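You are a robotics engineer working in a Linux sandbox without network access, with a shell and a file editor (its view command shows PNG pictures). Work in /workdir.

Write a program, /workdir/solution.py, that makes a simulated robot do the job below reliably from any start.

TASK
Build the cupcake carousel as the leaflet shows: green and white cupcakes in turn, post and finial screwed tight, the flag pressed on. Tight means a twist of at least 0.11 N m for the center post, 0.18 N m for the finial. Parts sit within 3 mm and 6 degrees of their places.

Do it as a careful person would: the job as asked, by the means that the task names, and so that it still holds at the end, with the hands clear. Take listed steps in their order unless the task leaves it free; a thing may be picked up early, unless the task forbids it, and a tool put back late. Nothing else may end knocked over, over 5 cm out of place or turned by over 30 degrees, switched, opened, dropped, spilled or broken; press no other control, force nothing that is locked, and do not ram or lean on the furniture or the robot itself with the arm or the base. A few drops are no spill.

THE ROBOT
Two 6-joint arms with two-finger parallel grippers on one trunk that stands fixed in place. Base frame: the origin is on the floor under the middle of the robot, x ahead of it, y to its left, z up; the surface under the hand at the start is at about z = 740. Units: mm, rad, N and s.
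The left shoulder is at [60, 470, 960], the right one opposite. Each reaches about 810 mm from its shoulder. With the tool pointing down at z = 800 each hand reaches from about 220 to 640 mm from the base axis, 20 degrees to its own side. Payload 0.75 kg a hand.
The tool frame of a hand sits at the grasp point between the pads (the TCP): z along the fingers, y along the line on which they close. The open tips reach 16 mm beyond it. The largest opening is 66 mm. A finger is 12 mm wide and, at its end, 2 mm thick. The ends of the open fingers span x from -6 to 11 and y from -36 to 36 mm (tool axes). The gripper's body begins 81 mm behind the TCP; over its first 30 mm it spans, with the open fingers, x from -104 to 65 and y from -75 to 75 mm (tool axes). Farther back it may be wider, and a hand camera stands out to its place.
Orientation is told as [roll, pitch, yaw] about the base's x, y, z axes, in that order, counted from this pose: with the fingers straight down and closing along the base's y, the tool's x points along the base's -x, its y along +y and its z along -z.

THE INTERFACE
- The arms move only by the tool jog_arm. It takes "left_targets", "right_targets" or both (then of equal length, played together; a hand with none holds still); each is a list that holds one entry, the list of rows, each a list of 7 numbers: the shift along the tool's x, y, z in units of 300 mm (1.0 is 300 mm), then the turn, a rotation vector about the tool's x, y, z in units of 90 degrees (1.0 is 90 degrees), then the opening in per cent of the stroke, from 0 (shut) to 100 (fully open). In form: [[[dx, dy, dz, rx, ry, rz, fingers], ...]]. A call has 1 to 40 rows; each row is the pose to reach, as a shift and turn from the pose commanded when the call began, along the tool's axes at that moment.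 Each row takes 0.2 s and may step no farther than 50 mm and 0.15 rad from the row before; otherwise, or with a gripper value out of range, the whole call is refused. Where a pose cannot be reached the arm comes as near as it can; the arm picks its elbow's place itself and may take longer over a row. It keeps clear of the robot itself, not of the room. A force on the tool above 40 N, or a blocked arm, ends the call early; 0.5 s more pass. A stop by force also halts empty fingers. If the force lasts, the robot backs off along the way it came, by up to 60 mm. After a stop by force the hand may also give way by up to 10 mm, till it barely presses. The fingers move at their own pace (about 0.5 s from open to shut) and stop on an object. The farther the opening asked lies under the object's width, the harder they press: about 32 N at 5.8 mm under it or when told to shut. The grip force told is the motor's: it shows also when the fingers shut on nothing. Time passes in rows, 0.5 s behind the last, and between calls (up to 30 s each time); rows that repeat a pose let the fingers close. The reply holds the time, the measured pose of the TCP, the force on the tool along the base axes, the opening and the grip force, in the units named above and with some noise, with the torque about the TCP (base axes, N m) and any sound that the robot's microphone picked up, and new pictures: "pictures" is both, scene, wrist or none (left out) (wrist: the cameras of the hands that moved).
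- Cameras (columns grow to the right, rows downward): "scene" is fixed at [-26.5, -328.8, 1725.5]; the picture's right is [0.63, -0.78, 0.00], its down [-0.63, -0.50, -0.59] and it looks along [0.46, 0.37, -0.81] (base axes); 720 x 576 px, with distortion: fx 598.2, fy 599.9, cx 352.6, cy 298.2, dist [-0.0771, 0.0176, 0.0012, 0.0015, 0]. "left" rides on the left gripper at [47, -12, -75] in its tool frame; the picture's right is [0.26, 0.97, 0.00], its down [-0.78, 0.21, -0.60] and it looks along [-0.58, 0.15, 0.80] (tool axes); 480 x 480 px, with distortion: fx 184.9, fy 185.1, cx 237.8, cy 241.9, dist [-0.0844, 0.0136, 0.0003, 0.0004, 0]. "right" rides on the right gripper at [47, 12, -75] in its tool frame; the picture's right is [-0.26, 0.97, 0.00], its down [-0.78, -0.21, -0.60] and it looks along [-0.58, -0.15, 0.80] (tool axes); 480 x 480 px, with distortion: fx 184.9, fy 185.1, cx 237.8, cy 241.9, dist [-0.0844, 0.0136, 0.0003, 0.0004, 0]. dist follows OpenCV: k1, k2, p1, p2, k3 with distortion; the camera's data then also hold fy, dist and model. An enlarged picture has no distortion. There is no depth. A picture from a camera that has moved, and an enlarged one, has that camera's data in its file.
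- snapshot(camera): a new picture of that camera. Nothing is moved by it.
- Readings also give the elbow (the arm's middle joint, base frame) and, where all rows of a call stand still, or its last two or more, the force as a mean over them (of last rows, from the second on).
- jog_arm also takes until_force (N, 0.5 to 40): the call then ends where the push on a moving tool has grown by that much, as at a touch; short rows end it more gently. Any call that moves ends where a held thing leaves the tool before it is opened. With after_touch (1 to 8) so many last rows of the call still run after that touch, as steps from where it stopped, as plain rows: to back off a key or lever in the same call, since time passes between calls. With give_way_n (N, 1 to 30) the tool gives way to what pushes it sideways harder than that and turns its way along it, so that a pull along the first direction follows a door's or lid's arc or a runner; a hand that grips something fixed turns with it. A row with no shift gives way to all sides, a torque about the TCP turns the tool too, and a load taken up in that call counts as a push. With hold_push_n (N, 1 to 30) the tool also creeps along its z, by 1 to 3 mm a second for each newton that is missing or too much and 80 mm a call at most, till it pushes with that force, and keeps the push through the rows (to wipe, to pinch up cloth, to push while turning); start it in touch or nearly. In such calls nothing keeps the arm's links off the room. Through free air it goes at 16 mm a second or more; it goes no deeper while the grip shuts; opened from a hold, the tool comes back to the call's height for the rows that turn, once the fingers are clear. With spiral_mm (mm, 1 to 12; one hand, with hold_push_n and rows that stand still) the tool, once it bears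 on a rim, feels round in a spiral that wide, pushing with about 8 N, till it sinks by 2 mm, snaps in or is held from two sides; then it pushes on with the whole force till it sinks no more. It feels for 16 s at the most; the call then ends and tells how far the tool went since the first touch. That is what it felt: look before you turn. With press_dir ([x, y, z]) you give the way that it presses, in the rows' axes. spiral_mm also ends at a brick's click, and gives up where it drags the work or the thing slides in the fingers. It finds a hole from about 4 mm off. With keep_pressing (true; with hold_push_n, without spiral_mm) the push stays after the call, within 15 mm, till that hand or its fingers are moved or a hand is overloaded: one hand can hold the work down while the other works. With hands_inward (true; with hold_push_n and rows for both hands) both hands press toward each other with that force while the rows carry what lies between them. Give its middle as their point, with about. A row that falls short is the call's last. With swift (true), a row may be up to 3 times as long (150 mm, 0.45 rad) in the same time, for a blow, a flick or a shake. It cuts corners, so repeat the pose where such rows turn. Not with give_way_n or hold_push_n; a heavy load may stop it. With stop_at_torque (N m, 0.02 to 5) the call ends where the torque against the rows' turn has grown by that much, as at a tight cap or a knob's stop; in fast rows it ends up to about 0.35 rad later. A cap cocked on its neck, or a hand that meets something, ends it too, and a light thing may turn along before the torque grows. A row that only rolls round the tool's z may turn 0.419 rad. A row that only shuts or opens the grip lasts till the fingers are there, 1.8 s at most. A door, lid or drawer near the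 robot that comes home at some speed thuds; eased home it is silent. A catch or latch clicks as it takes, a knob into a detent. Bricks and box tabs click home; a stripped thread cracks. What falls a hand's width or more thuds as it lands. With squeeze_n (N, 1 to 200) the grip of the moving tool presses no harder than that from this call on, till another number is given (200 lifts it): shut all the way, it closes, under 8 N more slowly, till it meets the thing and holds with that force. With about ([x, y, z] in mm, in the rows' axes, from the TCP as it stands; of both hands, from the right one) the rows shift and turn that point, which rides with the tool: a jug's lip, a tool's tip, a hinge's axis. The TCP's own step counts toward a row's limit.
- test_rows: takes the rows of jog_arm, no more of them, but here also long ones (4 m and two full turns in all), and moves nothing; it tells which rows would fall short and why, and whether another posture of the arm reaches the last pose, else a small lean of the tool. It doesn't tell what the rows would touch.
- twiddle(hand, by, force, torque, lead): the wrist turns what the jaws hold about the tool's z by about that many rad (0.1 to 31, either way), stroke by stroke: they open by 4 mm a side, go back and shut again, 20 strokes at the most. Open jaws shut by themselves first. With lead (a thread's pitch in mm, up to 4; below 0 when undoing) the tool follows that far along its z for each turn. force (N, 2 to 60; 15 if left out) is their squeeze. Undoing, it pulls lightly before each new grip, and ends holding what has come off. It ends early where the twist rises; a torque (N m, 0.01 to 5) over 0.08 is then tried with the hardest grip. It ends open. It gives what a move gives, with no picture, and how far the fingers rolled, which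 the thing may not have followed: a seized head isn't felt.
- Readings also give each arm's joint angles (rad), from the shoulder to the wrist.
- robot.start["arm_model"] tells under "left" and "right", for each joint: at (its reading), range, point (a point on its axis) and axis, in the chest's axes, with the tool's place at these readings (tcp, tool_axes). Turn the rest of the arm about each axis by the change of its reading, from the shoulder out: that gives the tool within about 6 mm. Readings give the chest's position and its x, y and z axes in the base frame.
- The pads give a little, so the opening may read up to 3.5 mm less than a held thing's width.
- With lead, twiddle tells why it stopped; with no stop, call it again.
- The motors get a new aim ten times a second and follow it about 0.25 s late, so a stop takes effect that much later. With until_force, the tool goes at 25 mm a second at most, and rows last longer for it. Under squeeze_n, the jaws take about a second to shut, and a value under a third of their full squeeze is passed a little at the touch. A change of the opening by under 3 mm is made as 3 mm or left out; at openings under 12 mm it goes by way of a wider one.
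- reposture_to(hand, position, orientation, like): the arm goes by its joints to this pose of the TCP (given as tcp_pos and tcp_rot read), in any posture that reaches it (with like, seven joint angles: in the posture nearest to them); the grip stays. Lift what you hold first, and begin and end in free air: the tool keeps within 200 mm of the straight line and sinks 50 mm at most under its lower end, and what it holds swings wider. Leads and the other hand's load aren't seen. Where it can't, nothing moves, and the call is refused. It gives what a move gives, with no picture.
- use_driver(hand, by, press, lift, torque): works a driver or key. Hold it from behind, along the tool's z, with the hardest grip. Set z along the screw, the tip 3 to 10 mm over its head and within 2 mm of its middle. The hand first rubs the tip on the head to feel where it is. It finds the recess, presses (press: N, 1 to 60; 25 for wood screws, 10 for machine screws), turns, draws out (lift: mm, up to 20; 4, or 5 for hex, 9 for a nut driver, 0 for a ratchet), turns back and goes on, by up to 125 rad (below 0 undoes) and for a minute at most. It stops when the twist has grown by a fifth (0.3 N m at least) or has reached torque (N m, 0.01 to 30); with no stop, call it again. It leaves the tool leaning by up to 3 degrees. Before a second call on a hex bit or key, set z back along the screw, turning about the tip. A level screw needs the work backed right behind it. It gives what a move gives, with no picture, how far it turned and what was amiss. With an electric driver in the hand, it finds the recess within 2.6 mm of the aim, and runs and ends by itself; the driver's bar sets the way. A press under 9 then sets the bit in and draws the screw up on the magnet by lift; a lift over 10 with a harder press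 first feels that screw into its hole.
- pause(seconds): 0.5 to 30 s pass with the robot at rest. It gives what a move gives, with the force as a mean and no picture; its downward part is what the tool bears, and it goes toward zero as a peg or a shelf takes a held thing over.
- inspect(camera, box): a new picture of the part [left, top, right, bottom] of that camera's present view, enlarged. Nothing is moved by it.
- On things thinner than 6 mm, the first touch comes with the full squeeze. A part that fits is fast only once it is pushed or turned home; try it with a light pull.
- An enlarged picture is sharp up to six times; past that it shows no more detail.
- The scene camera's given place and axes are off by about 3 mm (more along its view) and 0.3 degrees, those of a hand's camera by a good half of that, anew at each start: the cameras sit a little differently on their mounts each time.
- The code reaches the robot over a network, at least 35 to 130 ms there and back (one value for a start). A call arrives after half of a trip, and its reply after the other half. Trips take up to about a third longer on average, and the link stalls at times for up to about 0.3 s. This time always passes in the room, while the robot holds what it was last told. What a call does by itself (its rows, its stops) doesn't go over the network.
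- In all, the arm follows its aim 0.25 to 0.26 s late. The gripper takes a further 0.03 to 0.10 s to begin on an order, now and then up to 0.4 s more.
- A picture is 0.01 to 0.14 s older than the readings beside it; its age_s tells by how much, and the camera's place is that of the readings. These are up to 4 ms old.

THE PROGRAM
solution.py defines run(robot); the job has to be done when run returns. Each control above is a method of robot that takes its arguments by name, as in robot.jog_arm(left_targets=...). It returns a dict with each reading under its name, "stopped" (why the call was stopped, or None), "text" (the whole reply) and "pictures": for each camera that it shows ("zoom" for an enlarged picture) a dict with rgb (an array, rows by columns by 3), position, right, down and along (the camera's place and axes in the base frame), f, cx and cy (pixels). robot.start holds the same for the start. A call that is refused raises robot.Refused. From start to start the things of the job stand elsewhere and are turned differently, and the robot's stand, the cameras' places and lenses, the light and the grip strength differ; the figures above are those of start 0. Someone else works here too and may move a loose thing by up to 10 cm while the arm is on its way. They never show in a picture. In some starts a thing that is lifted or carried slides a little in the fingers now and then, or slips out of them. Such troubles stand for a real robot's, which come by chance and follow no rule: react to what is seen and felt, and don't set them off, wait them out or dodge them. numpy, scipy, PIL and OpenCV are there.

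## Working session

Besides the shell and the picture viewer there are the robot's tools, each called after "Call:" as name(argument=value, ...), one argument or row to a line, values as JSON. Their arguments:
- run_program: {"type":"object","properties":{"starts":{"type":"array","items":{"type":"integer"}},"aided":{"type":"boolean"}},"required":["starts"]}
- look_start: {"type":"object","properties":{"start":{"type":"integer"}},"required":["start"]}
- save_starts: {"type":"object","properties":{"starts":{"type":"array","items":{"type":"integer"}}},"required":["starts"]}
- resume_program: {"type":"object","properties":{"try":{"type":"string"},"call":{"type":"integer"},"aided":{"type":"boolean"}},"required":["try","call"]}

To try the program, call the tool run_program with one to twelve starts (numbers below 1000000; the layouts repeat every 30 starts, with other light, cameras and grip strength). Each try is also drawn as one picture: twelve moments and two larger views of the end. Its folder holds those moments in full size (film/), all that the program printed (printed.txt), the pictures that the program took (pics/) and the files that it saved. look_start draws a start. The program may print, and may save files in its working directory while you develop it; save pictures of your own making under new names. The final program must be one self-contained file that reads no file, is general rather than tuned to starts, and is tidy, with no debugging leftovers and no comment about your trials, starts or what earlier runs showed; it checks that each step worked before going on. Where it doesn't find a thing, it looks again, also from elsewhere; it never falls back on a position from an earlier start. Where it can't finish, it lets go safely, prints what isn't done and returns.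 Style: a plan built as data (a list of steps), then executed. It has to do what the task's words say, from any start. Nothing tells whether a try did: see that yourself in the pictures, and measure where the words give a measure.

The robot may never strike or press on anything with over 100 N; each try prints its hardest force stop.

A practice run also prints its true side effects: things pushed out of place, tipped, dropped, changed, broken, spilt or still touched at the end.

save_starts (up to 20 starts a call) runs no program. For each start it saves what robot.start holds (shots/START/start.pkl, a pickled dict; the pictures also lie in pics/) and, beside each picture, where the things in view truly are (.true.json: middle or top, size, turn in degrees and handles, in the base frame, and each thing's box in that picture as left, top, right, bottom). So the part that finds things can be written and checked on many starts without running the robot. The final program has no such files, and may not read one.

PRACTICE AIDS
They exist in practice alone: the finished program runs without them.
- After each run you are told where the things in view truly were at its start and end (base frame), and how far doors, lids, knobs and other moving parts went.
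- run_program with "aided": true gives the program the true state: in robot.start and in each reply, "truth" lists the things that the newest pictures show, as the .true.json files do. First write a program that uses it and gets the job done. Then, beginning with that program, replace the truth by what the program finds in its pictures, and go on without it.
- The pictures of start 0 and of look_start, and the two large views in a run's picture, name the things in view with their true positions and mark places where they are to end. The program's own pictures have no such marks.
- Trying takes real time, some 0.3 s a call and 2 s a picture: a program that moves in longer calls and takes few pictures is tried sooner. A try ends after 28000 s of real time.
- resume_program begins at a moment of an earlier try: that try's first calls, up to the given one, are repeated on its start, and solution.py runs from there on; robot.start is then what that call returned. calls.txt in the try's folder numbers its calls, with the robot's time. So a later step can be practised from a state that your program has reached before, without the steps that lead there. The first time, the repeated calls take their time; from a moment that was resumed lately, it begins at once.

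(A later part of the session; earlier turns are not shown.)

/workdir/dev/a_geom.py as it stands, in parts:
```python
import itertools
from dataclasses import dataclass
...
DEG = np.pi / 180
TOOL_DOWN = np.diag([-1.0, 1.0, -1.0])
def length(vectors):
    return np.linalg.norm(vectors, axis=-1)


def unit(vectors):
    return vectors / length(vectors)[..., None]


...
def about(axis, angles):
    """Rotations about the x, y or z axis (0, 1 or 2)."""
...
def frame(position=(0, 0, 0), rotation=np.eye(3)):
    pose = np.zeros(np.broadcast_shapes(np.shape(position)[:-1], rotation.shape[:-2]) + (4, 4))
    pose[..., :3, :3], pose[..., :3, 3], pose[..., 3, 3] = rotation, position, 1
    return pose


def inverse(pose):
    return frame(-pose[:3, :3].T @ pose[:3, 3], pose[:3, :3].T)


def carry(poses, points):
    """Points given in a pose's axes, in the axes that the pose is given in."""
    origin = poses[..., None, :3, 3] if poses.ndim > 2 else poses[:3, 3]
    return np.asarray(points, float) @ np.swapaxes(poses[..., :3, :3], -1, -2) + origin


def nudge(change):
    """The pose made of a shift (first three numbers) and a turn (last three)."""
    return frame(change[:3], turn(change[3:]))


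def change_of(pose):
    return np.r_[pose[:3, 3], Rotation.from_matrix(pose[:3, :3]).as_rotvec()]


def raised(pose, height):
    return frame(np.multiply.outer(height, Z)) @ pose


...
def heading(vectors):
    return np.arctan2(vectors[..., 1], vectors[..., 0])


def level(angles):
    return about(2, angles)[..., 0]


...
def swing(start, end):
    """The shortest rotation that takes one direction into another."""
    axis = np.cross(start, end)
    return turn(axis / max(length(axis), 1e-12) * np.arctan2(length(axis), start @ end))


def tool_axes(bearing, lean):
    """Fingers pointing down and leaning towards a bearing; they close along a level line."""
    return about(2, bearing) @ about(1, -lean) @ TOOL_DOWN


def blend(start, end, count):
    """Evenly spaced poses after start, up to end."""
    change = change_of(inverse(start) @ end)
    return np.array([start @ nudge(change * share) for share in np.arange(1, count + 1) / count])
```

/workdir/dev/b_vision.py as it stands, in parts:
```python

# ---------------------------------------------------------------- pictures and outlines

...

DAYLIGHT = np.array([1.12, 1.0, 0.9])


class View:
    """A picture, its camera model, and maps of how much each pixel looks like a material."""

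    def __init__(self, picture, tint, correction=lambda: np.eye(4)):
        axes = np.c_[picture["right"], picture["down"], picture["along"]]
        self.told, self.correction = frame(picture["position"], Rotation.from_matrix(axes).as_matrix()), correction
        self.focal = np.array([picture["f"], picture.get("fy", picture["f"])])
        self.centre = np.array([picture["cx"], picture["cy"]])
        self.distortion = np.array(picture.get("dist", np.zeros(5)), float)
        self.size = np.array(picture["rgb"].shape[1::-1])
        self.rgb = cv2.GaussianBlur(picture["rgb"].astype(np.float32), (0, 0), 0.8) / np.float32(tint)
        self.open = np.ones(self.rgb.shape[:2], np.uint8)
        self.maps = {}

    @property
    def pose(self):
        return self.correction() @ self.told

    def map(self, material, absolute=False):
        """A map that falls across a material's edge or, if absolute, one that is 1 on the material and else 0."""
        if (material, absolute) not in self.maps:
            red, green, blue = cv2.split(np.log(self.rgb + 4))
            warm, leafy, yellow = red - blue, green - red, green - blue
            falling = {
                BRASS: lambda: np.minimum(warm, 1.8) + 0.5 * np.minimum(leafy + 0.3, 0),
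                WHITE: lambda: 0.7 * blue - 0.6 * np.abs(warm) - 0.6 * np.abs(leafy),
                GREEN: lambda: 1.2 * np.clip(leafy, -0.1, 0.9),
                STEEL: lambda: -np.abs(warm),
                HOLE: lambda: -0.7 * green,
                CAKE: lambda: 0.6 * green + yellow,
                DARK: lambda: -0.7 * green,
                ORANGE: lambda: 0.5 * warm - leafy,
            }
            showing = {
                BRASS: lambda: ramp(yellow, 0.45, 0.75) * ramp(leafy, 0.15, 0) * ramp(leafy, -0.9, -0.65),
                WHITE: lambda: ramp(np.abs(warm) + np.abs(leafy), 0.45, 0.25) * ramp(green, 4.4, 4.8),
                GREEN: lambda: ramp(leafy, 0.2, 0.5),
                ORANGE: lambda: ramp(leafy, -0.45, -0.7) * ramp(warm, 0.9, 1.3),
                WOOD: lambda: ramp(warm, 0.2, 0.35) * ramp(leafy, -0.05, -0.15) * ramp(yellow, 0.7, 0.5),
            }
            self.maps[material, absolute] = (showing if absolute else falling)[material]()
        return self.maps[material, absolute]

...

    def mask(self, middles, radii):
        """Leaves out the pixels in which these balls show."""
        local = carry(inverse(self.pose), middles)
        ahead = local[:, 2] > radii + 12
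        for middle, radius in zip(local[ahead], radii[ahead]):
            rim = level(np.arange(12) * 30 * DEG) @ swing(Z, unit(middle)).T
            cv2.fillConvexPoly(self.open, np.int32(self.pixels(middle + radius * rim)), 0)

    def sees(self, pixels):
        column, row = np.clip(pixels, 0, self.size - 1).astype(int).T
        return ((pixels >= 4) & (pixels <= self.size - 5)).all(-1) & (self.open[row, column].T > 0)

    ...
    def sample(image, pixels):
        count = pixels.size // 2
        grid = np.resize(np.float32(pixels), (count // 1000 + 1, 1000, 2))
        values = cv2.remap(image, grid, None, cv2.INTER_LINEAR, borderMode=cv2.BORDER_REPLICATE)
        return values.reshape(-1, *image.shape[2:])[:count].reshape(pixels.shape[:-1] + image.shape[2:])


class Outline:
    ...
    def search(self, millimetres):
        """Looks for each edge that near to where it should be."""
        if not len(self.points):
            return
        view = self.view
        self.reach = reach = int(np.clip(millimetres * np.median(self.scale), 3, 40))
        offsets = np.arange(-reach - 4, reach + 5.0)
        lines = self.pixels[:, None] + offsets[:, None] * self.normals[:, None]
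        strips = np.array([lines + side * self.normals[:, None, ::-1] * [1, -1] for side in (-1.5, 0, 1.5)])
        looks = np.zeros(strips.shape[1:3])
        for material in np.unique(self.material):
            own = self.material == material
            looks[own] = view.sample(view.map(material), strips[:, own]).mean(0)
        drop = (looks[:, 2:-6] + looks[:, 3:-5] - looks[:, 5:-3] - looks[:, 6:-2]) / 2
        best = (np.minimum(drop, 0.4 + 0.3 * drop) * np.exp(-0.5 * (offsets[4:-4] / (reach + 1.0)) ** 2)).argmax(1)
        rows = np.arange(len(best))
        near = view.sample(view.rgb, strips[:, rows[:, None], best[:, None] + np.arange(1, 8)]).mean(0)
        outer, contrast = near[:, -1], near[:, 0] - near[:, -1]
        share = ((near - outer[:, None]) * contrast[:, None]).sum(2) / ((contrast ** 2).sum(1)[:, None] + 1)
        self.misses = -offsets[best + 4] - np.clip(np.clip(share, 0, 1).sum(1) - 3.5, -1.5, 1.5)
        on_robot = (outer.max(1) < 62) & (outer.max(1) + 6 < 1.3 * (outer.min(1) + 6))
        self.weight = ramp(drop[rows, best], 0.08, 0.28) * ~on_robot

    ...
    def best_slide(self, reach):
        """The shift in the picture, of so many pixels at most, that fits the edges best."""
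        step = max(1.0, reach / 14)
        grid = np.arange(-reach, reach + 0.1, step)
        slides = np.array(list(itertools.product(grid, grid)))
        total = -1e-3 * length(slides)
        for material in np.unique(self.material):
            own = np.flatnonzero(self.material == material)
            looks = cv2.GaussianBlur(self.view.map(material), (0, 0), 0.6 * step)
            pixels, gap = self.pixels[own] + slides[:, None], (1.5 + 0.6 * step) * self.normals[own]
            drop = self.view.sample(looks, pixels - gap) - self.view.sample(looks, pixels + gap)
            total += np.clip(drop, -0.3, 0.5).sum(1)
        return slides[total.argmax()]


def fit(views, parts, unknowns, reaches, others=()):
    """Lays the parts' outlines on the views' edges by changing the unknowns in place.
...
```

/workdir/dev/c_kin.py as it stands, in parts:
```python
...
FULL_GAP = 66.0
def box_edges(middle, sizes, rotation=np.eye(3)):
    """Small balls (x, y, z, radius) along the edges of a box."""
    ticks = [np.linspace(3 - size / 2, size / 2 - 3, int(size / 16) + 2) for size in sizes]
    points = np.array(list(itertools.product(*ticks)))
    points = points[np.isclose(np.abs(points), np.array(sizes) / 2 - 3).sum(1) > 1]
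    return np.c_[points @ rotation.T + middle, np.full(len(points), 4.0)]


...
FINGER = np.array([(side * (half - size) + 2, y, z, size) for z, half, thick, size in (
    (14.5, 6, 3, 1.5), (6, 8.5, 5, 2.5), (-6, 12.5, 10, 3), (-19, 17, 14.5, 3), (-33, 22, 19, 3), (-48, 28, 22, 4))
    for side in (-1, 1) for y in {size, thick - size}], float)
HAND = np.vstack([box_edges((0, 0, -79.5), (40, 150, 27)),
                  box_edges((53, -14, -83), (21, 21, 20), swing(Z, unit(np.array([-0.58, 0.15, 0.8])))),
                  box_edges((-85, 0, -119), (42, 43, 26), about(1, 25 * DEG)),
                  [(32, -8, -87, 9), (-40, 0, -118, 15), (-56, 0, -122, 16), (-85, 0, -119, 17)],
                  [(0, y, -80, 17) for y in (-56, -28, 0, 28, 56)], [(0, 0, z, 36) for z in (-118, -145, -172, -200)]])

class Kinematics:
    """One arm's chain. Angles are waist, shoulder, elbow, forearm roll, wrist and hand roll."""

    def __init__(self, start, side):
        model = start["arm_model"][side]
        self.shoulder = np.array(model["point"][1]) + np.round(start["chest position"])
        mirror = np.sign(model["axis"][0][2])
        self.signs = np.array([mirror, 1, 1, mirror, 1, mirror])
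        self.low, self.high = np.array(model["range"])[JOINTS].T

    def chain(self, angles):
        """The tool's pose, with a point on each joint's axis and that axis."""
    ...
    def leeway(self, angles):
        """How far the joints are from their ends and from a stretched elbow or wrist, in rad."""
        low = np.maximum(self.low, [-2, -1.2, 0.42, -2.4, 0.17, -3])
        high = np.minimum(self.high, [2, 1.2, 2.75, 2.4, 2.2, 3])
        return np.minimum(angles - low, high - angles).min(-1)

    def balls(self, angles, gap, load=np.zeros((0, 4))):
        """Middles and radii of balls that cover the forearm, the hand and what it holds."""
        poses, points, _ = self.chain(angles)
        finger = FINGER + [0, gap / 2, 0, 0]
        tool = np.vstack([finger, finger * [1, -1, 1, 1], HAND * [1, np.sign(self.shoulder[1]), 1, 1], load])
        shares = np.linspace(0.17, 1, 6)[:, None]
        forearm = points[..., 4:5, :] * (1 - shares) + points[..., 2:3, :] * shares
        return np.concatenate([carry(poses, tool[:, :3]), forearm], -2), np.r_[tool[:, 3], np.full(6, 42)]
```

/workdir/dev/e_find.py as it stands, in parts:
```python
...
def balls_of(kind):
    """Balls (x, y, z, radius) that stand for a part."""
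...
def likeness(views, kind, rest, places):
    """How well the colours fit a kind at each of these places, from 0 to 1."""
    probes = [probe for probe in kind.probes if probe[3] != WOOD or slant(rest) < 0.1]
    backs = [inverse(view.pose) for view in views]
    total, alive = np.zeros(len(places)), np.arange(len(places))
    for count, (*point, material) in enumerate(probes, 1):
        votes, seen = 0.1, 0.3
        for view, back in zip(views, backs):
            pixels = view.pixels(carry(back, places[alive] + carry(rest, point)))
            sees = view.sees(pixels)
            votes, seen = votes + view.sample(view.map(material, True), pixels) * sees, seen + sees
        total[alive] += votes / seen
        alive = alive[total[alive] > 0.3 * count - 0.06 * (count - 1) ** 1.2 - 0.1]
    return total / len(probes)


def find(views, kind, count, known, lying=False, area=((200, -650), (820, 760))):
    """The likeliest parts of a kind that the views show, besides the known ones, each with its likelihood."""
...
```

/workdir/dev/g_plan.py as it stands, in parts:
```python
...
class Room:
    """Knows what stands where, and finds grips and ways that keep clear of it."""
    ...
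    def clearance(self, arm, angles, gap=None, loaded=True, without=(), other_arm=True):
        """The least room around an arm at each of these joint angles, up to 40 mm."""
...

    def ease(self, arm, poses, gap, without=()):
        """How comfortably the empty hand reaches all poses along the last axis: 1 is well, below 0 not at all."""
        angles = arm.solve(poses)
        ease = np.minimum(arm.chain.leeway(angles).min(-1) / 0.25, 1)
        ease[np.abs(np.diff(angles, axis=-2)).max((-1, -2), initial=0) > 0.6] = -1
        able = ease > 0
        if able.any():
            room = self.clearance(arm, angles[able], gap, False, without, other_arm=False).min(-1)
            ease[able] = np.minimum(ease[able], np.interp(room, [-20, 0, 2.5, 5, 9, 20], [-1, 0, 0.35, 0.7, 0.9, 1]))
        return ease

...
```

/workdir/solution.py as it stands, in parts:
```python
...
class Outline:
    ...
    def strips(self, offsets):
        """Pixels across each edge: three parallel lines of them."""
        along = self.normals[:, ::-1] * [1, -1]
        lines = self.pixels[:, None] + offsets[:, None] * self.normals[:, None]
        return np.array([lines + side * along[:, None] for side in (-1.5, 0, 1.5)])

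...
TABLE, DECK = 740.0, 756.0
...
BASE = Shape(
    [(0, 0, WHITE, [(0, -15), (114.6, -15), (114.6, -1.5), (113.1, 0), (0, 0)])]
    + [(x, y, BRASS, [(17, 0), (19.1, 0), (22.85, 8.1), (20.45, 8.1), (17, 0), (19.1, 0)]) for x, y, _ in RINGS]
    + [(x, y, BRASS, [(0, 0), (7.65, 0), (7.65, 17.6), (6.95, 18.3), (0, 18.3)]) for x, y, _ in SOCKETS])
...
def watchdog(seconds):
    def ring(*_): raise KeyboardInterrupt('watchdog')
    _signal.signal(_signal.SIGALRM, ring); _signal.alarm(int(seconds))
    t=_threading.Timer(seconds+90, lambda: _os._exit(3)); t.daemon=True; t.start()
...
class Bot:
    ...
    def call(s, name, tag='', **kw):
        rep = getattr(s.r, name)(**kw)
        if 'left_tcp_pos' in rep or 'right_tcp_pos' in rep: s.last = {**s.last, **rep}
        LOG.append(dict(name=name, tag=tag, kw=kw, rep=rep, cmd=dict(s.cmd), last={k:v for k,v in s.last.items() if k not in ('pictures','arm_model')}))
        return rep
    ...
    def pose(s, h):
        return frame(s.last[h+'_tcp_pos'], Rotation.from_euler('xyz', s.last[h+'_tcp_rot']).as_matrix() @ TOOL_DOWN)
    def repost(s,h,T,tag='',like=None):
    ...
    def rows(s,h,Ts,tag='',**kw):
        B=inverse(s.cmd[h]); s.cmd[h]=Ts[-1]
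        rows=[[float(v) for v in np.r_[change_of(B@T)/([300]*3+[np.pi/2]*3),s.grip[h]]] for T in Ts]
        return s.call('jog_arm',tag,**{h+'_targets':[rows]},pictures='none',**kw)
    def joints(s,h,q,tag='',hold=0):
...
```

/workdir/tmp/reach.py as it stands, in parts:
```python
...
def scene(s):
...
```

View /workdir/tmp/a.jpg

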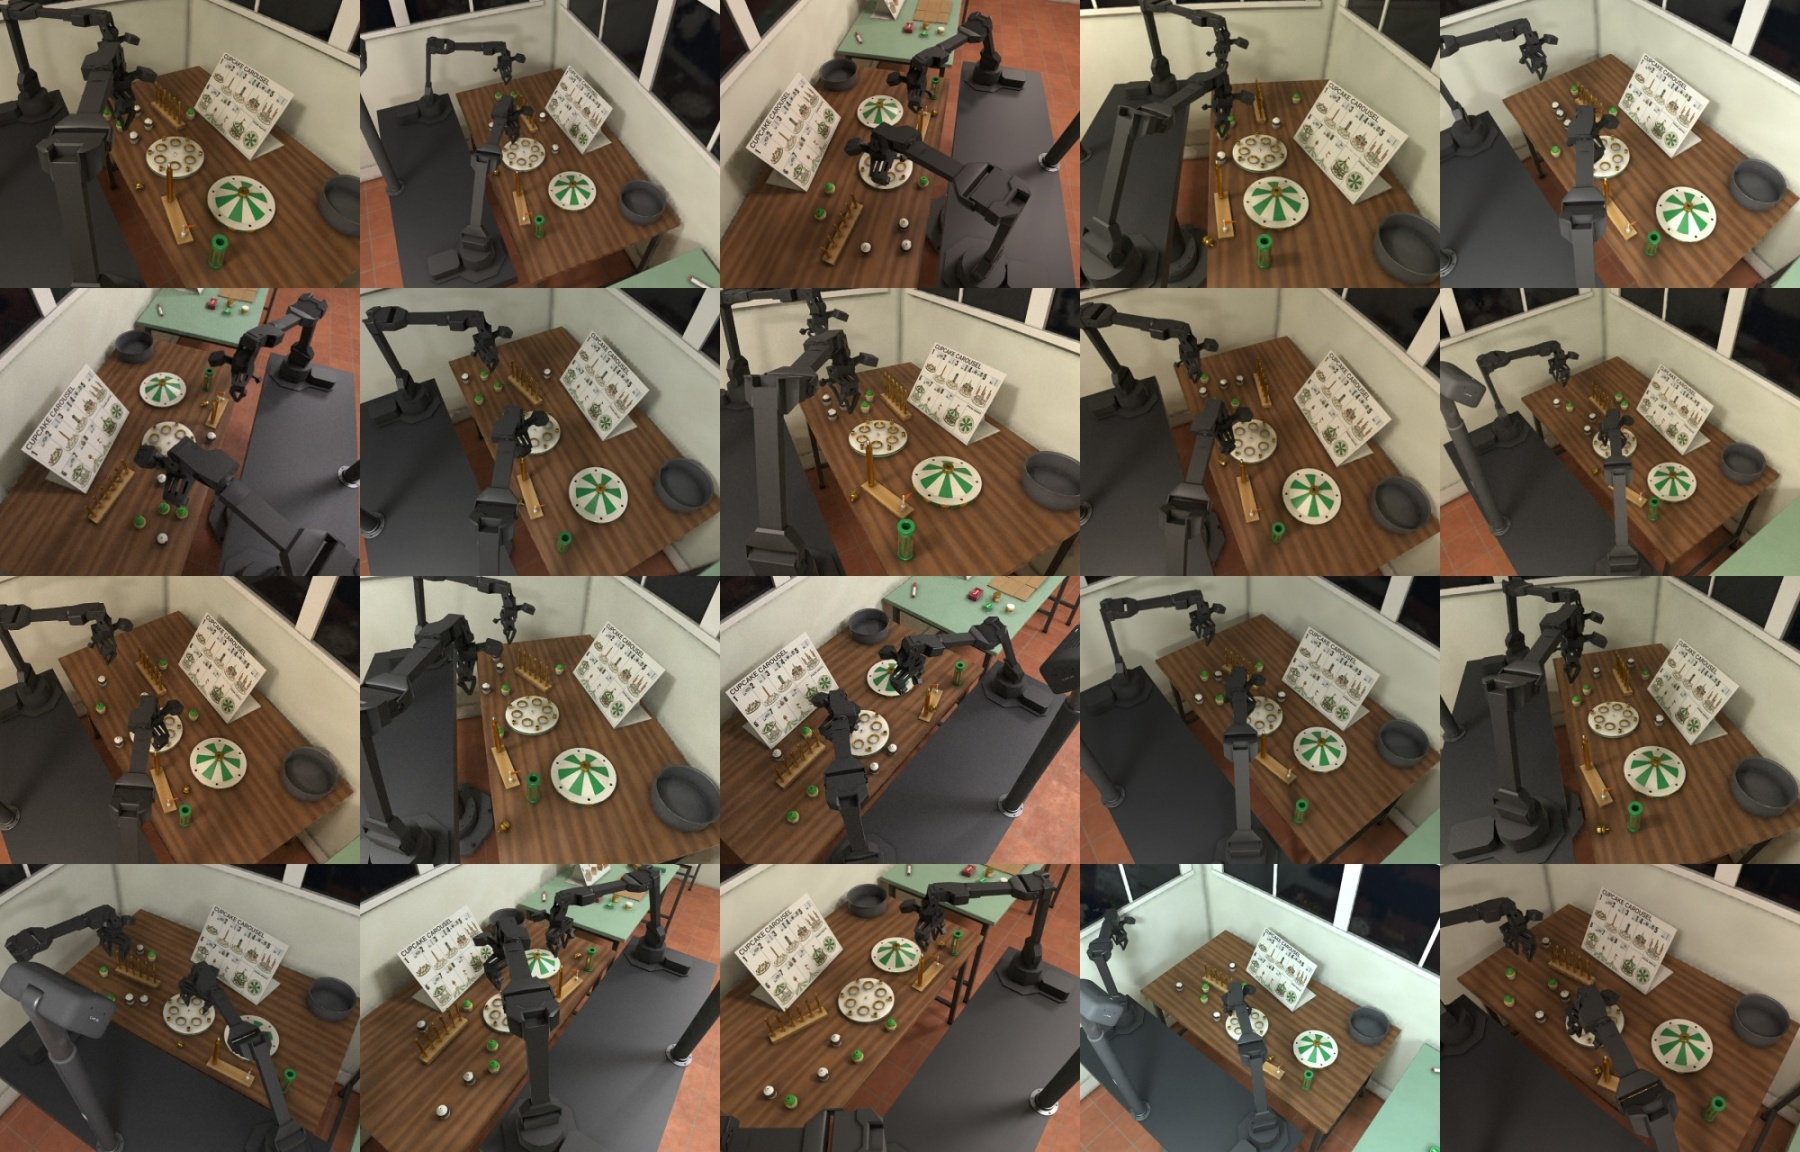

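```bash
cd /workdir; df -h . | tail -1; cp -r dev old/dev_0100
python3 - <<'E'
import re
p='dev/b_vision.py'; s=open(p).read()
a=s.index('DAYLIGHT = '); b=s.index('    def map(self')
s=s[:a]+'''class View:
    """A picture, its camera model, and maps of how much each pixel looks like a material."""

    def __init__(self, picture, camera):
        self.camera, self.angles, self.change = camera, camera.arm.angles if camera.arm else None, np.zeros(6)
        self.focal = np.array([picture["f"], picture.get("fy", picture["f"])])
        self.centre = np.array([picture["cx"], picture["cy"]])
        self.distortion = np.array(picture.get("dist", np.zeros(5)), float)
        self.size = np.array(picture["rgb"].shape[1::-1])
        self.rgb = cv2.GaussianBlur(np.uint8(picture["rgb"]), (0, 0), 0.8)
        self.open = np.ones(self.rgb.shape[:2], np.uint8)
        self.maps = {}

    @property
    def pose(self):
        return self.camera.pose_at(self.angles) @ nudge(self.change)

    def freedom(self, shift, tilt):
        """How far its pose may be off, as an unknown of a fit."""
        return self.change, [shift] * 3 + [tilt] * 3

'''+s[b:]
s=s.replace('''        """A map that falls across a material's edge or, if absolute, one that is 1 on the material and else 0."""''','''        """In thousandths: a map that falls across a material's edge or, if absolute, is 1 on it and else 0."""''')
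s=s.replace("cv2.split(np.log(self.rgb + 4))","cv2.split(np.log(self.rgb / np.float32(self.camera.tint) + 4))")
s=s.replace("= (showing if absolute else falling)[material]()","= np.int16(1000 * (showing if absolute else falling)[material]())")
a=s.index('    def mask('); b=s.index('    def sees(')
s=s[:a]+'''    def mask(self, body):
        """Leaves out the pixels in which the hull of these points shows."""
        local = carry(inverse(self.pose), body)
        local = local[local[:, 2] > 6]
        if len(local) > 2:
            flat = local[:, :2] / local[:, 2:]
            flat /= np.maximum(length(flat) / 4, 1)[:, None]
            hull = cv2.convexHull(np.float32(flat))[:, 0]
            border = np.linspace(hull, np.roll(hull, -1, 0), 6, axis=1).reshape(-1, 2)
            cv2.fillPoly(self.open, [np.int32(self.pixels(100 * np.c_[border, np.ones(len(border))]))], 0)

'''+s[b:]
s=s.replace("return values.reshape(-1, *image.shape[2:])[:count].reshape(pixels.shape[:-1] + image.shape[2:])","return np.float32(values.reshape(-1, *image.shape[2:])[:count].reshape(pixels.shape[:-1] + image.shape[2:]))")
s=s.replace("view.sample(view.map(material), strips[:, own]).mean(0)","view.sample(view.map(material), strips[:, own]).mean(0) / 1000")
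s=s.replace("        outer, contrast = near[:, -1], near[:, 0] - near[:, -1]\n","        outer, contrast = near[:, -1] / view.camera.tint, (near[:, 0] - near[:, -1]) / view.camera.tint\n")
s=s.replace("((near - outer[:, None]) * contrast[:, None])","((near / view.camera.tint - outer[:, None]) * contrast[:, None])")
s=s.replace("np.clip(drop, -0.3, 0.5).sum(1)","np.clip(drop / 1000, -0.3, 0.5).sum(1)")
open(p,'w').write(s)

p='dev/c_kin.py'; s=open(p).read()
a=s.index('HAND = np.vstack'); b=s.index('class Kinematics')
s=s[:a]+'''HAND = [np.vstack([box_edges((0, 0, -79.5), (40, 150, 27)), [(0, y, -80, 17) for y in (-56, -28, 0, 28, 56)]]),
        np.vstack([box_edges((-85, 0, -119), (42, 43, 26), about(1, 25 * DEG)),
                   [(-40, 0, -118, 15), (-56, 0, -122, 16), (-85, 0, -119, 17)]]),
        np.array([(0, 0, z, 36) for z in (-118, -145, -172, -200)]),
        np.vstack([box_edges((53, -14, -83), (21, 21, 20), swing(Z, unit(np.array([-0.58, 0.15, 0.8])))),
                   [(32, -8, -87, 9)]])]
STAR = unit(np.array([way for way in itertools.product((-1.0, 0, 1), repeat=3) if any(way)]))


'''+s[b:]
a=s.index('    def balls(')
s=s[:a]+'''    def hand(self, gap):
        """The hand's pieces as balls in the tool's axes; the camera is the last."""
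        finger = FINGER + [0, gap / 2, 0, 0]
        return [piece * [1, np.sign(self.shoulder[1]), 1, 1] for piece in [finger, finger * [1, -1, 1, 1], *HAND]]

    def balls(self, angles, gap, load=np.zeros((0, 4))):
        """Middles and radii of balls that cover the forearm, the hand and what it holds."""
        poses, points, _ = self.chain(angles)
        tool = np.vstack([*self.hand(gap), load])
        shares = np.linspace(0.17, 1, 6)[:, None]
        forearm = points[..., 4:5, :] * (1 - shares) + points[..., 2:3, :] * shares
        return np.concatenate([carry(poses, tool[:, :3]), forearm], -2), np.r_[tool[:, 3], np.full(6, 42)]
'''
open(p,'w').write(s)
p='dev/e_find.py'; s=open(p).read()
s=s.replace("view.sample(view.map(material, True), pixels) * sees","view.sample(view.map(material, True), pixels) * sees / 1000")
open(p,'w').write(s)
E
cat > dev/f_arm.py <<'E'


# ---------------------------------------------------------------- cameras and arms

class Trouble(Exception):
    """A step did not go as planned."""


def told_pose(picture):
    axes = np.c_[picture["right"], picture["down"], picture["along"]]
    return frame(picture["position"], Rotation.from_matrix(axes).as_matrix())


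class Camera:
    """The scene camera, or one that rides on an arm."""

    def __init__(self, robot, name, arm=None):
        self.robot, self.name, self.arm = robot, name, arm
        self.tint, self.errors = np.array([1.12, 1.0, 0.9]), np.zeros(6)
        self.mount = told_pose(robot.start["pictures"][name])
        if arm:
            self.mount = inverse(arm.chain.pose(arm.angles)) @ self.mount
        self.lens = View(robot.start["pictures"][name], self)

    def pose_at(self, angles):
        return (self.arm.pose_at(angles) if self.arm else np.eye(4)) @ self.mount @ nudge(self.errors)

    def box_round(self, points):
        """The part of the picture that shows these points."""
        size = self.lens.size
        pixels = self.lens.pixels(carry(inverse(self.pose_at(self.arm and self.arm.angles)), points))
        low, high = np.clip([pixels.min(0), pixels.max(0)], 0, size)
        half = size * np.clip(((high - low) / size).max(), 1 / 6, 1) / 2
        middle = np.clip((low + high) / 2, half, size - half)
        return np.r_[middle - half, middle + half].round().astype(int).tolist()

    def shoot(self, arms, points=None):
        """A view of all there is, or an enlarged one of some points, with the arms in it left out."""
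        box = None if points is None else self.box_round(points)
        if box is None or box[2] - box[0] > 0.8 * self.lens.size[0]:
            picture = self.robot.snapshot(camera=self.name)["pictures"][self.name]
        else:
            picture = self.robot.inspect(camera=self.name, box=box)["pictures"]["zoom"]
        if self.arm:
            self.arm.angles = self.arm.chain.solve(told_pose(picture) @ inverse(self.mount))
        view = View(picture, self)
        for arm in arms:
            for body in arm.bodies()[:2 if arm is self.arm else None]:
                view.mask(body)
        return view


GIVE = np.array([5.0, 3.0, 2.8, 15.0, 13.0, 15.0]) / 1000  # rad for each N m on a joint
FRICTION = np.array([3.5, 12.0, 6.5, 3.5, 3.5, 5.0]) / 1000  # rad by which a moving joint trails its aim


class Arm:
    """Drives one arm along joint paths, making up for its sag, its friction and the errors of its readings."""

    def __init__(self, robot, side):
        self.robot, self.side, self.chain = robot, side, Kinematics(robot.start, side)
        self.errors, self.trim = np.zeros(12), np.zeros(6)
        self.load, self.opening, self.push = None, FULL_GAP, 0.0
        self.read(robot.start)
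        self.aim, self.camera = self.angles, Camera(robot, side, self)

    def read(self, reply):
        self.reply, self.gap = reply, reply[self.side + "_finger_gap"]
        axes = Rotation.from_euler("xyz", reply[self.side + "_tcp_rot"]).as_matrix() @ TOOL_DOWN
        self.angles = self.chain.solve(frame(reply[self.side + "_tcp_pos"], axes))

    def footing(self):
        return frame(self.chain.shoulder) @ nudge(self.errors[6:]) @ frame(-self.chain.shoulder)

    def pose_at(self, angles):
        return self.footing() @ self.chain.pose(angles + self.errors[:6]) @ nudge(self.trim)

    @property
    def pose(self):
        return self.pose_at(self.angles)

    def solve(self, poses):
        return self.chain.solve(inverse(self.footing()) @ poses @ inverse(nudge(self.trim))) - self.errors[:6]

    def balls(self, angles, gap=None, loaded=True):
        load = np.zeros((0, 4))
        if self.load and loaded:
            load = balls_of(self.load.kind)
            load[:, :3] = carry(inverse(self.pose) @ self.load.pose, load[:, :3])
        middles, radii = self.chain.balls(angles + self.errors[:6], self.gap if gap is None else gap, load)
        return carry(self.footing(), middles), radii

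    def bodies(self):
        """Points whose hulls cover the fingers, the rest of the hand and the two links."""
        joints = carry(self.footing(), self.chain.chain(self.angles + self.errors[:6])[1])
        pieces = [np.c_[carry(self.pose, piece[:, :3]), piece[:, 3]] for piece in self.chain.hand(self.gap)]
        pieces += [np.c_[joints[ends], [48, 48]] for ends in ([1, 2], [2, 4])]
        return [(piece[:, None, :3] + piece[:, 3:, None] * STAR).reshape(-1, 3) for piece in pieces]

    def sag(self, angles, push=0.0):
        """How far the joints give way to the weights, and to pressing down with so many N."""
        poses, points, axes = self.chain.chain(angles)
        weights = [(7.8, points[..., 1:3, :].mean(-2), 2), (6.9, points[..., 3:5, :].mean(-2), 4),
                   (7.8, carry(poses, [(-10, 0, -120)])[..., 0, :], 6),
                   ((self.load.kind.weight if self.load else 0) - push, poses[..., :3, 3], 6)]
        return GIVE * sum(np.cross(axes, place[..., None, :] - points)[..., 2] * -weight / 1000 * (np.arange(6) < joints)
                          for weight, place, joints in weights)

    def lag(self):
        """How far the joints are held back by friction and by what the hand meets."""
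        return self.aim + self.sag(self.angles, self.push) - self.angles

    def settle_aim(self):
        """Gives the arm a known aim where it stands."""
        self.aim, self.push = self.angles - self.sag(self.angles), 0.0
        pose = self.chain.pose(self.aim)
        turns = Rotation.from_matrix(pose[:3, :3] @ TOOL_DOWN).as_euler("xyz")
        self.read(self.robot.reposture_to(hand=self.side, position=pose[:3, 3].tolist(), orientation=turns.tolist(),
                                          like=np.insert(self.aim, 2, 0).tolist()))

    def send(self, aims, **options):
        """Plays joint aims as rows, in as many calls as they need."""
        aims, rows = list(aims), []
        while aims:
            back, last = inverse(self.chain.pose(self.aim)), self.aim
            while aims and len(rows) < 40:
                step = change_of(inverse(self.chain.pose(last)) @ self.chain.pose(aims[0]))
                if length(step[:3]) > 46 or length(step[3:]) > 0.14:
                    aims.insert(0, (last + aims[0]) / 2)
                    continue
                last = aims.pop(0)
                row = change_of(back @ self.chain.pose(last)) / np.repeat([300, np.pi / 2], 3)
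                rows.append([*row.tolist(), float(np.clip(100 * self.opening / FULL_GAP, 0, 100))])
            self.aim = last
            self.read(self.robot.jog_arm(**{self.side + "_targets": [rows]}, pictures="none", **options))
            rows = []
            if self.reply["stopped"]:
                reason = self.reply["stopped"]
                self.settle_aim()
                raise Trouble(f"the {self.side} arm was stopped: {reason}")

    def follow(self, path, push=0.0, rest=0, **options):
        """Goes through joint angles, one a row, aiming ahead of each joint by its friction."""
        lead = np.clip(self.lag(), -2 * FRICTION, 2 * FRICTION)
        aims, last, self.push = [], self.angles, push
        for angles, sag in zip(path, self.sag(np.array(path), push)):
            lead = np.clip(lead + 2.5 * (angles - last), np.minimum(-FRICTION, lead), np.maximum(FRICTION, lead))
            aims.append(angles - sag + lead)
            last = angles
        self.send(aims + aims[-1:] * rest, **options)

    def paced(self, corners, speed):
        """Rows along straight lines in joint space that start and end gently; speed is in mm a second."""
        corners = np.array(corners)
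        dense = np.vstack([corners[:1]] + [np.linspace(a, b, 9)[1:] for a, b in zip(corners, corners[1:])])
        way = np.r_[0, np.cumsum(self.chain.travel(dense[:-1], dense[1:]) + 1e-6)]
        count = int(way[-1] / (0.2 * speed)) + 2
        steps = np.minimum(np.minimum(np.arange(count) + 1, 0.5 * (count - np.arange(count))), 2)
        return np.array([np.interp(way[-1] * np.cumsum(steps) / steps.sum(), way, joint) for joint in dense.T]).T

    def line_to(self, *poses, speed=60.0, **options):
        line = np.vstack([blend(start, end, 4) for start, end in zip([self.pose, *poses], poses)])
        self.follow(self.paced([self.angles, *self.solve(line)], speed), **options)

    def home_in(self, pose, point=np.zeros(3), within=0.7, tries=5):
        """Corrects the arm till a point (tool axes) is where this pose puts it. Returns what is left, in mm."""
        for attempt in range(tries + 1):
            miss = length(carry(self.pose, point) - carry(pose, point))
            if attempt == tries or (miss < within and length(change_of(inverse(self.pose) @ pose)[3:]) < 0.015 * within):
                return miss
            self.follow([self.solve(pose)])
E
python3 - <<'E'
p='/workdir/dev/c_kin.py'; s=open(p).read()
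s=s.replace('''    def hand(self, gap):''','''    def travel(self, starts, ends):
        """A measure in mm of how far the hand moves between joint angles."""
        return np.maximum(length(self.pose(starts)[..., :3, 3] - self.pose(ends)[..., :3, 3]), 200 * length(ends - starts))

    def hand(self, gap):''')
open(p,'w').write(s)
p='/workdir/dev/g_plan.py'; s=open(p).read()
s=s.replace('''    def ease(self, arm, poses, gap, without=()):''','''    def route(self, arm, goal, gap=None, margin=16.0):
        """Corners in joint space of a way from where the arm is to a goal."""
        ends = np.array([arm.angles, goal])
        poses, tight = arm.pose_at(ends), self.clearance(arm, ends, gap) - 1.5
        plumb = poses[:, 2, :3]

        def clear(angles):
            away = arm.chain.travel(angles[:, None], ends)
            room = self.clearance(arm, angles, gap) >= np.minimum((tight + 0.12 * away).min(1), margin)
            tipped = (arm.pose_at(angles)[:, 2, :3] @ unit(plumb.sum(0)) < plumb[0] @ unit(plumb.sum(0)) - 0.1)
            return room & ~(tipped & bool(arm.load))

        @functools.lru_cache(None)
        def joined(first, second):
            line = np.linspace(nodes[first], nodes[second], int(spans[first, second] / 12) + 3)[1:-1]
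            return first == second or all(clear(line[start::4]).all() for start in (2, 0, 1, 3) if start < len(line))

        inward = unit((arm.chain.shoulder - poses[:, :3, 3]) * [1, 1, 0])
        nodes = np.vstack([arm.solve(frame(up * Z + back * inward) @ poses)
                           for up in (0, 35, 80, 140, 220) for back in (0, 50, 120, 200)] + [arm.parking()])[2:]
        nodes = np.vstack([nodes, nodes + np.random.default_rng(0).normal(0, 0.15, nodes.shape)])
        nodes = nodes[arm.chain.leeway(nodes) > 0.03]
        nodes = np.vstack([ends, nodes[clear(nodes)]])
        spans = arm.chain.travel(nodes[:, None], nodes)
        costs = spans[0][:, None] + spans + spans[1] + 20 * (spans > 0)
        for index in np.argsort(costs, None):
            first, second = divmod(int(index), len(nodes))
            if joined.cache_info().currsize > 400:
                break
            if joined(0, first) and joined(second, 1) and joined(first, second):
                return nodes[[0, first, second, 1]]
        raise Trouble(f"the {arm.side} arm has no free way")

    def go(self, arm, goal, speed=170.0):
        arm.trim[:] = 0
        arm.follow(arm.paced(self.route(arm, goal, max(arm.gap, arm.opening)), speed))

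    def ease(self, arm, poses, gap, without=()):''')
open(p,'w').write(s)
p='/workdir/dev/f_arm.py'; s=open(p).read()
s=s.replace('''    def balls(self, angles, gap=None''','''    def parking(self):
        return self.chain.solve(frame(self.chain.shoulder + [190, 0, 60], tool_axes(0.0, 0.0)))

    def sight(self, target, bearing, lean, height):
        """Joint angles with the TCP at a height from which the hand's camera looks at a point."""
        tool = frame(rotation=tool_axes(heading(target - self.chain.shoulder) + bearing, lean))
        camera = tool @ self.camera.mount
        distance = (target[2] - height - camera[2, 3]) / camera[2, 2]
        return self.solve(frame(target - carry(camera, distance * Z)) @ tool)

    def balls(self, angles, gap=None''')
open(p,'w').write(s)
p='/workdir/dev/a_geom.py'; s=open(p).read()
s=s.replace('import itertools','import functools\nimport itertools')
open(p,'w').write(s)
E
cat > dev/x_log.py <<'E'

# ---- dev only: logging
import pickle as _pickle, time as _time, traceback as _tb, json as _json, glob as _glob
np.set_printoptions(precision=2, suppress=True, linewidth=220)
_T0=_time.time(); _NOTE=open('note.txt','a') if __name__!='prog' else None
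class Rec:
    def __init__(s, robot, log=True):
        s.robot=robot; s.start=robot.start; s.Refused=robot.Refused; s.n=0; s.t=0; s.f=open('log.pkl','wb'); s.truth=None
        s.put('start',{},robot.start); globals()['REC']=s
    def put(s,name,kw,rep):
        r=dict(rep)
        if r.get('pictures'): r['pictures']={c:{k:v for k,v in p.items() if k!='rgb'} for c,p in r['pictures'].items()}
        if r.get('truth'): s.truth=r['truth']
        s.t=r.get('time_s',s.t)
        _pickle.dump(dict(n=s.n,name=name,kw=kw,rep=r,aims=[(a.aim,a.push) for a in globals().get('ARMS',[])]),s.f); s.f.flush()
    def __getattr__(s,name):
        def call(**kw):
            s.n+=1
            try: rep=getattr(s.robot,name)(**kw)
            except s.Refused as e:
                note('REFUSED',name,e); s.put(name,kw,dict(refused=str(e))); raise
            s.put(name,kw,rep); return rep
        return call
def note(*a):
    r=globals().get('REC')
    print('[%d %.0fs r%.0f c%.0f]'%(r.n if r else 0,r.t if r else 0,_time.time()-_T0,_time.process_time()),*a,file=_NOTE,flush=True)
def which_start(robot):
    for s in range(30):
        try: j=_json.load(open(f'/workdir/shots/{s}/pics/000_scene.json'))
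        except Exception: continue
        if np.allclose(j['position'],robot.start['pictures']['scene']['position'],atol=.2): return s
E
cat > dev/x5.py <<'E'

SIGHTS = [(0, 0, 985), (32, 12, 990), (-32, -12, 1040), (-15, 24, 985), (45, -15, 985), (-50, 8, 985), (12, -25, 1000)]
def run(robot):
    watchdog(1200)
    robot=Rec(robot); global ARMS
    arms=ARMS=[Arm(robot,s) for s in ('left','right')]; room=Room(arms); scene=Camera(robot,'scene')
    try:
        for arm in arms:
            arm.settle_aim(); room.go(arm,arm.parking())
        room.fixtures=np.array([(450,0,TABLE,*Z,700,205)],float)
        view=scene.shoot(arms)
        found=find([view],BASE,1,[],area=((330,-250),(700,350)))
        note('base',[(s,p.pose[:3,3]) for s,p in found]); base=found[0][1]; mid=base.pose[:3,3]
        for y in (-250,60,400): scene.shoot(arms,np.array([(x,y+d,z) for x in (230,680) for d in (-220,220) for z in (740,850)]))
        scene.shoot(arms,mid+125*level(SIXTHS))
        for arm in arms:
            sg=np.sign(arm.chain.shoulder[1])
            goals=[arm.sight(mid,sg*b*DEG,l*DEG,h) for b,l,h in SIGHTS]
            zone=np.array([480,430,760.]) if sg>0 else np.array([440,-220,760.])
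            goals+=[arm.sight(zone,sg*b*DEG,l*DEG,985) for b,l in ((-35,-10),(30,-5),(0,-28))]+[arm.sight(np.array([300,60.,760]),0,-15*DEG,985)]
            note(arm.side,[round(arm.chain.leeway(g),2) for g in goals])
            goals=[g for g in goals if arm.chain.leeway(g)>0.03]
            while goals:
                g=goals.pop(int(np.argmin([arm.chain.travel(arm.angles,g) for g in goals])))
                try: room.go(arm,g)
                except Trouble as e: note(e); continue
                note('go',1000*(arm.angles-g),'lag',1000*arm.lag(),'mm',arm.chain.pose(arm.angles)[:3,3]-arm.chain.pose(g)[:3,3])
                arm.camera.shoot(arms)
            rng=np.random.default_rng(1)
            T=frame(mid+[-110,sg*110,240],tool_axes(-sg*45*DEG,45*DEG))
            room.go(arm,arm.solve(T))
            for k in range(4):
                T=frame(rng.normal(0,2,3))@T@nudge(np.r_[0,0,0,rng.normal(0,.01,3)]); o=[]
                for i in range(4):
                    arm.follow([arm.solve(T)]); o.append(length(arm.pose[:3,3]-T[:3,3]))
                note('home',np.array(o),1000*(arm.angles-arm.solve(T)))
            for dz in (30,-15,-15):
                T=raised(T,dz); arm.line_to(T,speed=30); note('line',dz,arm.pose[:3,3]-T[:3,3],1000*(arm.angles-arm.solve(T)))
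            room.go(arm,arm.parking())
    except BaseException: note(_tb.format_exc()); print('crash')
    note('end')
E
cat > build.sh <<'E'
#!/bin/bash
# usage: build.sh [dev pieces...]
cd /workdir; cat dev/[a-w]_*.py > solution.py; for f in "$@"; do cat dev/$f.py >> solution.py; done; python3 -m py_compile solution.py && wc -l solution.py
E
chmod +x build.sh; ./build.sh x_watch x_log x5
cat > dev/fake.py <<'E'
# a kinematic stand-in for the robot, to catch slips of the pen before a real run
import pickle, numpy as np
def make(g,s):
    start=pickle.load(open(f'/workdir/shots/{s}/start.pkl','rb'))
    class Fake:
        class Refused(Exception): pass
        def __init__(f):
            f.start=start; f.r={k:v for k,v in start.items() if k not in('pictures','arm_model')}; f.r['stopped']=None; f.r['text']=''
            f.T={h:g['frame'](start[h+'_tcp_pos'],g['Rotation'].from_euler('xyz',start[h+'_tcp_rot']).as_matrix()@g['TOOL_DOWN']) for h in('left','right')}
            f.m={h:g['inverse'](f.T[h])@g['told_pose'](start['pictures'][h]) for h in f.T}; f.arm={}; f.P=dict(f.T); f.calls=0; f.pics=0
        def upd(f,h):
            if h not in f.arm: f.arm[h]=g['Arm'](f,h)
            a=f.arm[h]; q=a.chain.solve(f.T[h]); q2=q+a.sag(q+a.sag(q)); 
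            old=a.chain.solve(f.P[h]); q2=np.clip(old,q2-g['FRICTION'],q2+g['FRICTION']); P=f.P[h]=a.chain.pose(q2)
            f.r[h+'_tcp_pos']=P[:3,3].tolist(); f.r[h+'_tcp_rot']=g['Rotation'].from_matrix(P[:3,:3]@g['TOOL_DOWN']).as_euler('xyz').tolist(); f.calls+=1
            return dict(f.r)
        def reposture_to(f,hand,position,orientation,like=None):
            f.T[hand]=g['frame'](position,g['Rotation'].from_euler('xyz',orientation).as_matrix()@g['TOOL_DOWN']); return f.upd(hand)
        def jog_arm(f,pictures=None,**kw):
            for h in f.T:
                if h+'_targets' in kw:
                    rows=np.array(kw[h+'_targets'][0]); assert len(rows)<=40 and np.isfinite(rows).all()
                    f.T[h]=f.T[h]@g['nudge'](rows[-1,:6]*np.repeat([300,np.pi/2],3)); f.r[h+'_finger_gap']=rows[-1,6]*.66; f.r['time_s']+=.2*len(rows)+.6; r=f.upd(h)
            return r
        def pause(f,seconds): f.r['time_s']+=seconds; return dict(f.r)
        def pic(f,c):
            p=dict(start['pictures'][c]); f.pics+=1
            if c in f.T: T=f.P[c]@f.m[c]; p.update(position=T[:3,3],right=T[:3,0],down=T[:3,1],along=T[:3,2])
            return p
        def snapshot(f,camera): return dict(pictures={camera:f.pic(camera)})
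        def inspect(f,camera,box): return dict(pictures={'zoom':f.pic(camera)})
    return Fake()
E
mkdir -p tmp/w; cd tmp/w; rm -f note.txt; timeout 300 python3 - <<'E'
import sys; sys.path[:0]=['/workdir','/workdir/dev']
import solution as S, fake
for s in (4,18): S.run(fake.make(S.__dict__,s))
E
cut -c1-200 note.txt | grep -v "\] go\|\] home\|\] line"
```

```text
/dev/vda        252G  1.8G   80G   3% /
1087 solution.py
[5 6s r0 c1] base [(np.float64(0.6501058925439736), array([491.45,  53.9 , 756.  ]))]
[9 6s r0 c1] left [np.float64(0.8), np.float64(0.71), np.float64(0.31), np.float64(0.23), np.float64(-0.22), np.float64(0.84), np.float64(-0.22), np.float64(0.76), np.float64(0.82), np.float64(0.29), 
[48 53s r1 c1] right [np.float64(0.6), np.float64(0.68), np.float64(-0.22), np.float64(0.4), np.float64(-0.22), np.float64(0.64), np.float64(-0.22), np.float64(0.74), np.float64(0.8), np.float64(0.2),
[85 98s r1 c2] end
[5 5s r1 c2] base [(np.float64(0.5718511543476995), array([550.32, -51.63, 756.  ]))]
[9 5s r1 c2] left [np.float64(0.23), np.float64(0.43), np.float64(-0.22), np.float64(0.5), np.float64(-0.22), np.float64(0.33), np.float64(-0.22), np.float64(0.76), np.float64(0.82), np.float64(0.29),
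[46 51s r2 c2] right [np.float64(0.71), np.float64(0.82), np.float64(-0.22), np.float64(0.32), np.float64(-0.22), np.float64(0.78), np.float64(-0.22), np.float64(0.74), np.float64(0.79), np.float64(0.
[83 94s r2 c2] end
```

```bash
cd /workdir; python3 - <<'E'
p='dev/x5.py'; s=open(p).read()
s=s.replace("SIGHTS = [(0, 0, 985), (32, 12, 990), (-32, -12, 1040), (-15, 24, 985), (45, -15, 985), (-50, 8, 985), (12, -25, 1000)]",'''def varied(room,arm,target,count,bearings=range(-60,61,15),leans=(-25,-12,0,10,20),heights=(980,1040)):
    a=np.array([arm.sight(target,b*DEG,l*DEG,h) for b in bearings for l in leans for h in heights])
    a=a[(arm.chain.leeway(a)>0.15)&(room.clearance(arm,a)>16)]
    ch=[a[length(arm.pose_at(a)[:,:3,3]-target).argmin()]]
    while len(ch)<count: ch.append(a[length(a[:,None]-np.array(ch)).min(1).argmax()])
    return ch''')
s=s.replace("goals=[arm.sight(mid,sg*b*DEG,l*DEG,h) for b,l,h in SIGHTS]","goals=varied(room,arm,mid,6)")
s=s.replace("note(arm.side,[round(arm.chain.leeway(g),2) for g in goals])","note(arm.side,arm.chain.leeway(np.array(goals)))")
s=s.replace("T=frame(mid+[-110,sg*110,240],tool_axes(-sg*45*DEG,45*DEG))","T=frame(mid+[-60,sg*60,290],tool_axes(-sg*45*DEG,40*DEG))")
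open(p,'w').write(s)
E
./build.sh x_watch x_log x5; cd tmp/w; rm -f note.txt; timeout 300 python3 - <<'E'
import sys; sys.path[:0]=['/workdir','/workdir/dev']
import solution as S, fake
for s in (18,10): S.run(fake.make(S.__dict__,s))
E
cut -c1-200 note.txt | grep -v "\] go\|\] home\|\] line"
```

```text
1092 solution.py
[5 5s r0 c1] base [(np.float64(0.5718511543476995), array([550.32, -51.63, 756.  ]))]
[9 5s r0 c1] left [0.21 0.88 0.67 0.41 0.6  0.86 0.76 0.82 0.29 0.55]
[50 56s r1 c1] right [0.37 0.4  0.48 0.61 0.52 0.68 0.74 0.79 0.2  0.24]
[91 104s r1 c1] end
[5 6s r1 c2] base [(np.float64(0.08219228565730607), array([ 495.11, -152.5 ,  756.  ]))]
[9 6s r1 c2] left [0.5  0.64 0.75 0.44 0.64 0.75 0.76 0.82 0.29 0.55]
[50 58s r1 c2] right [0.26 0.27 0.15 0.27 0.46 0.86 0.74 0.8  0.2  0.25]
[91 113s r2 c2] end
```

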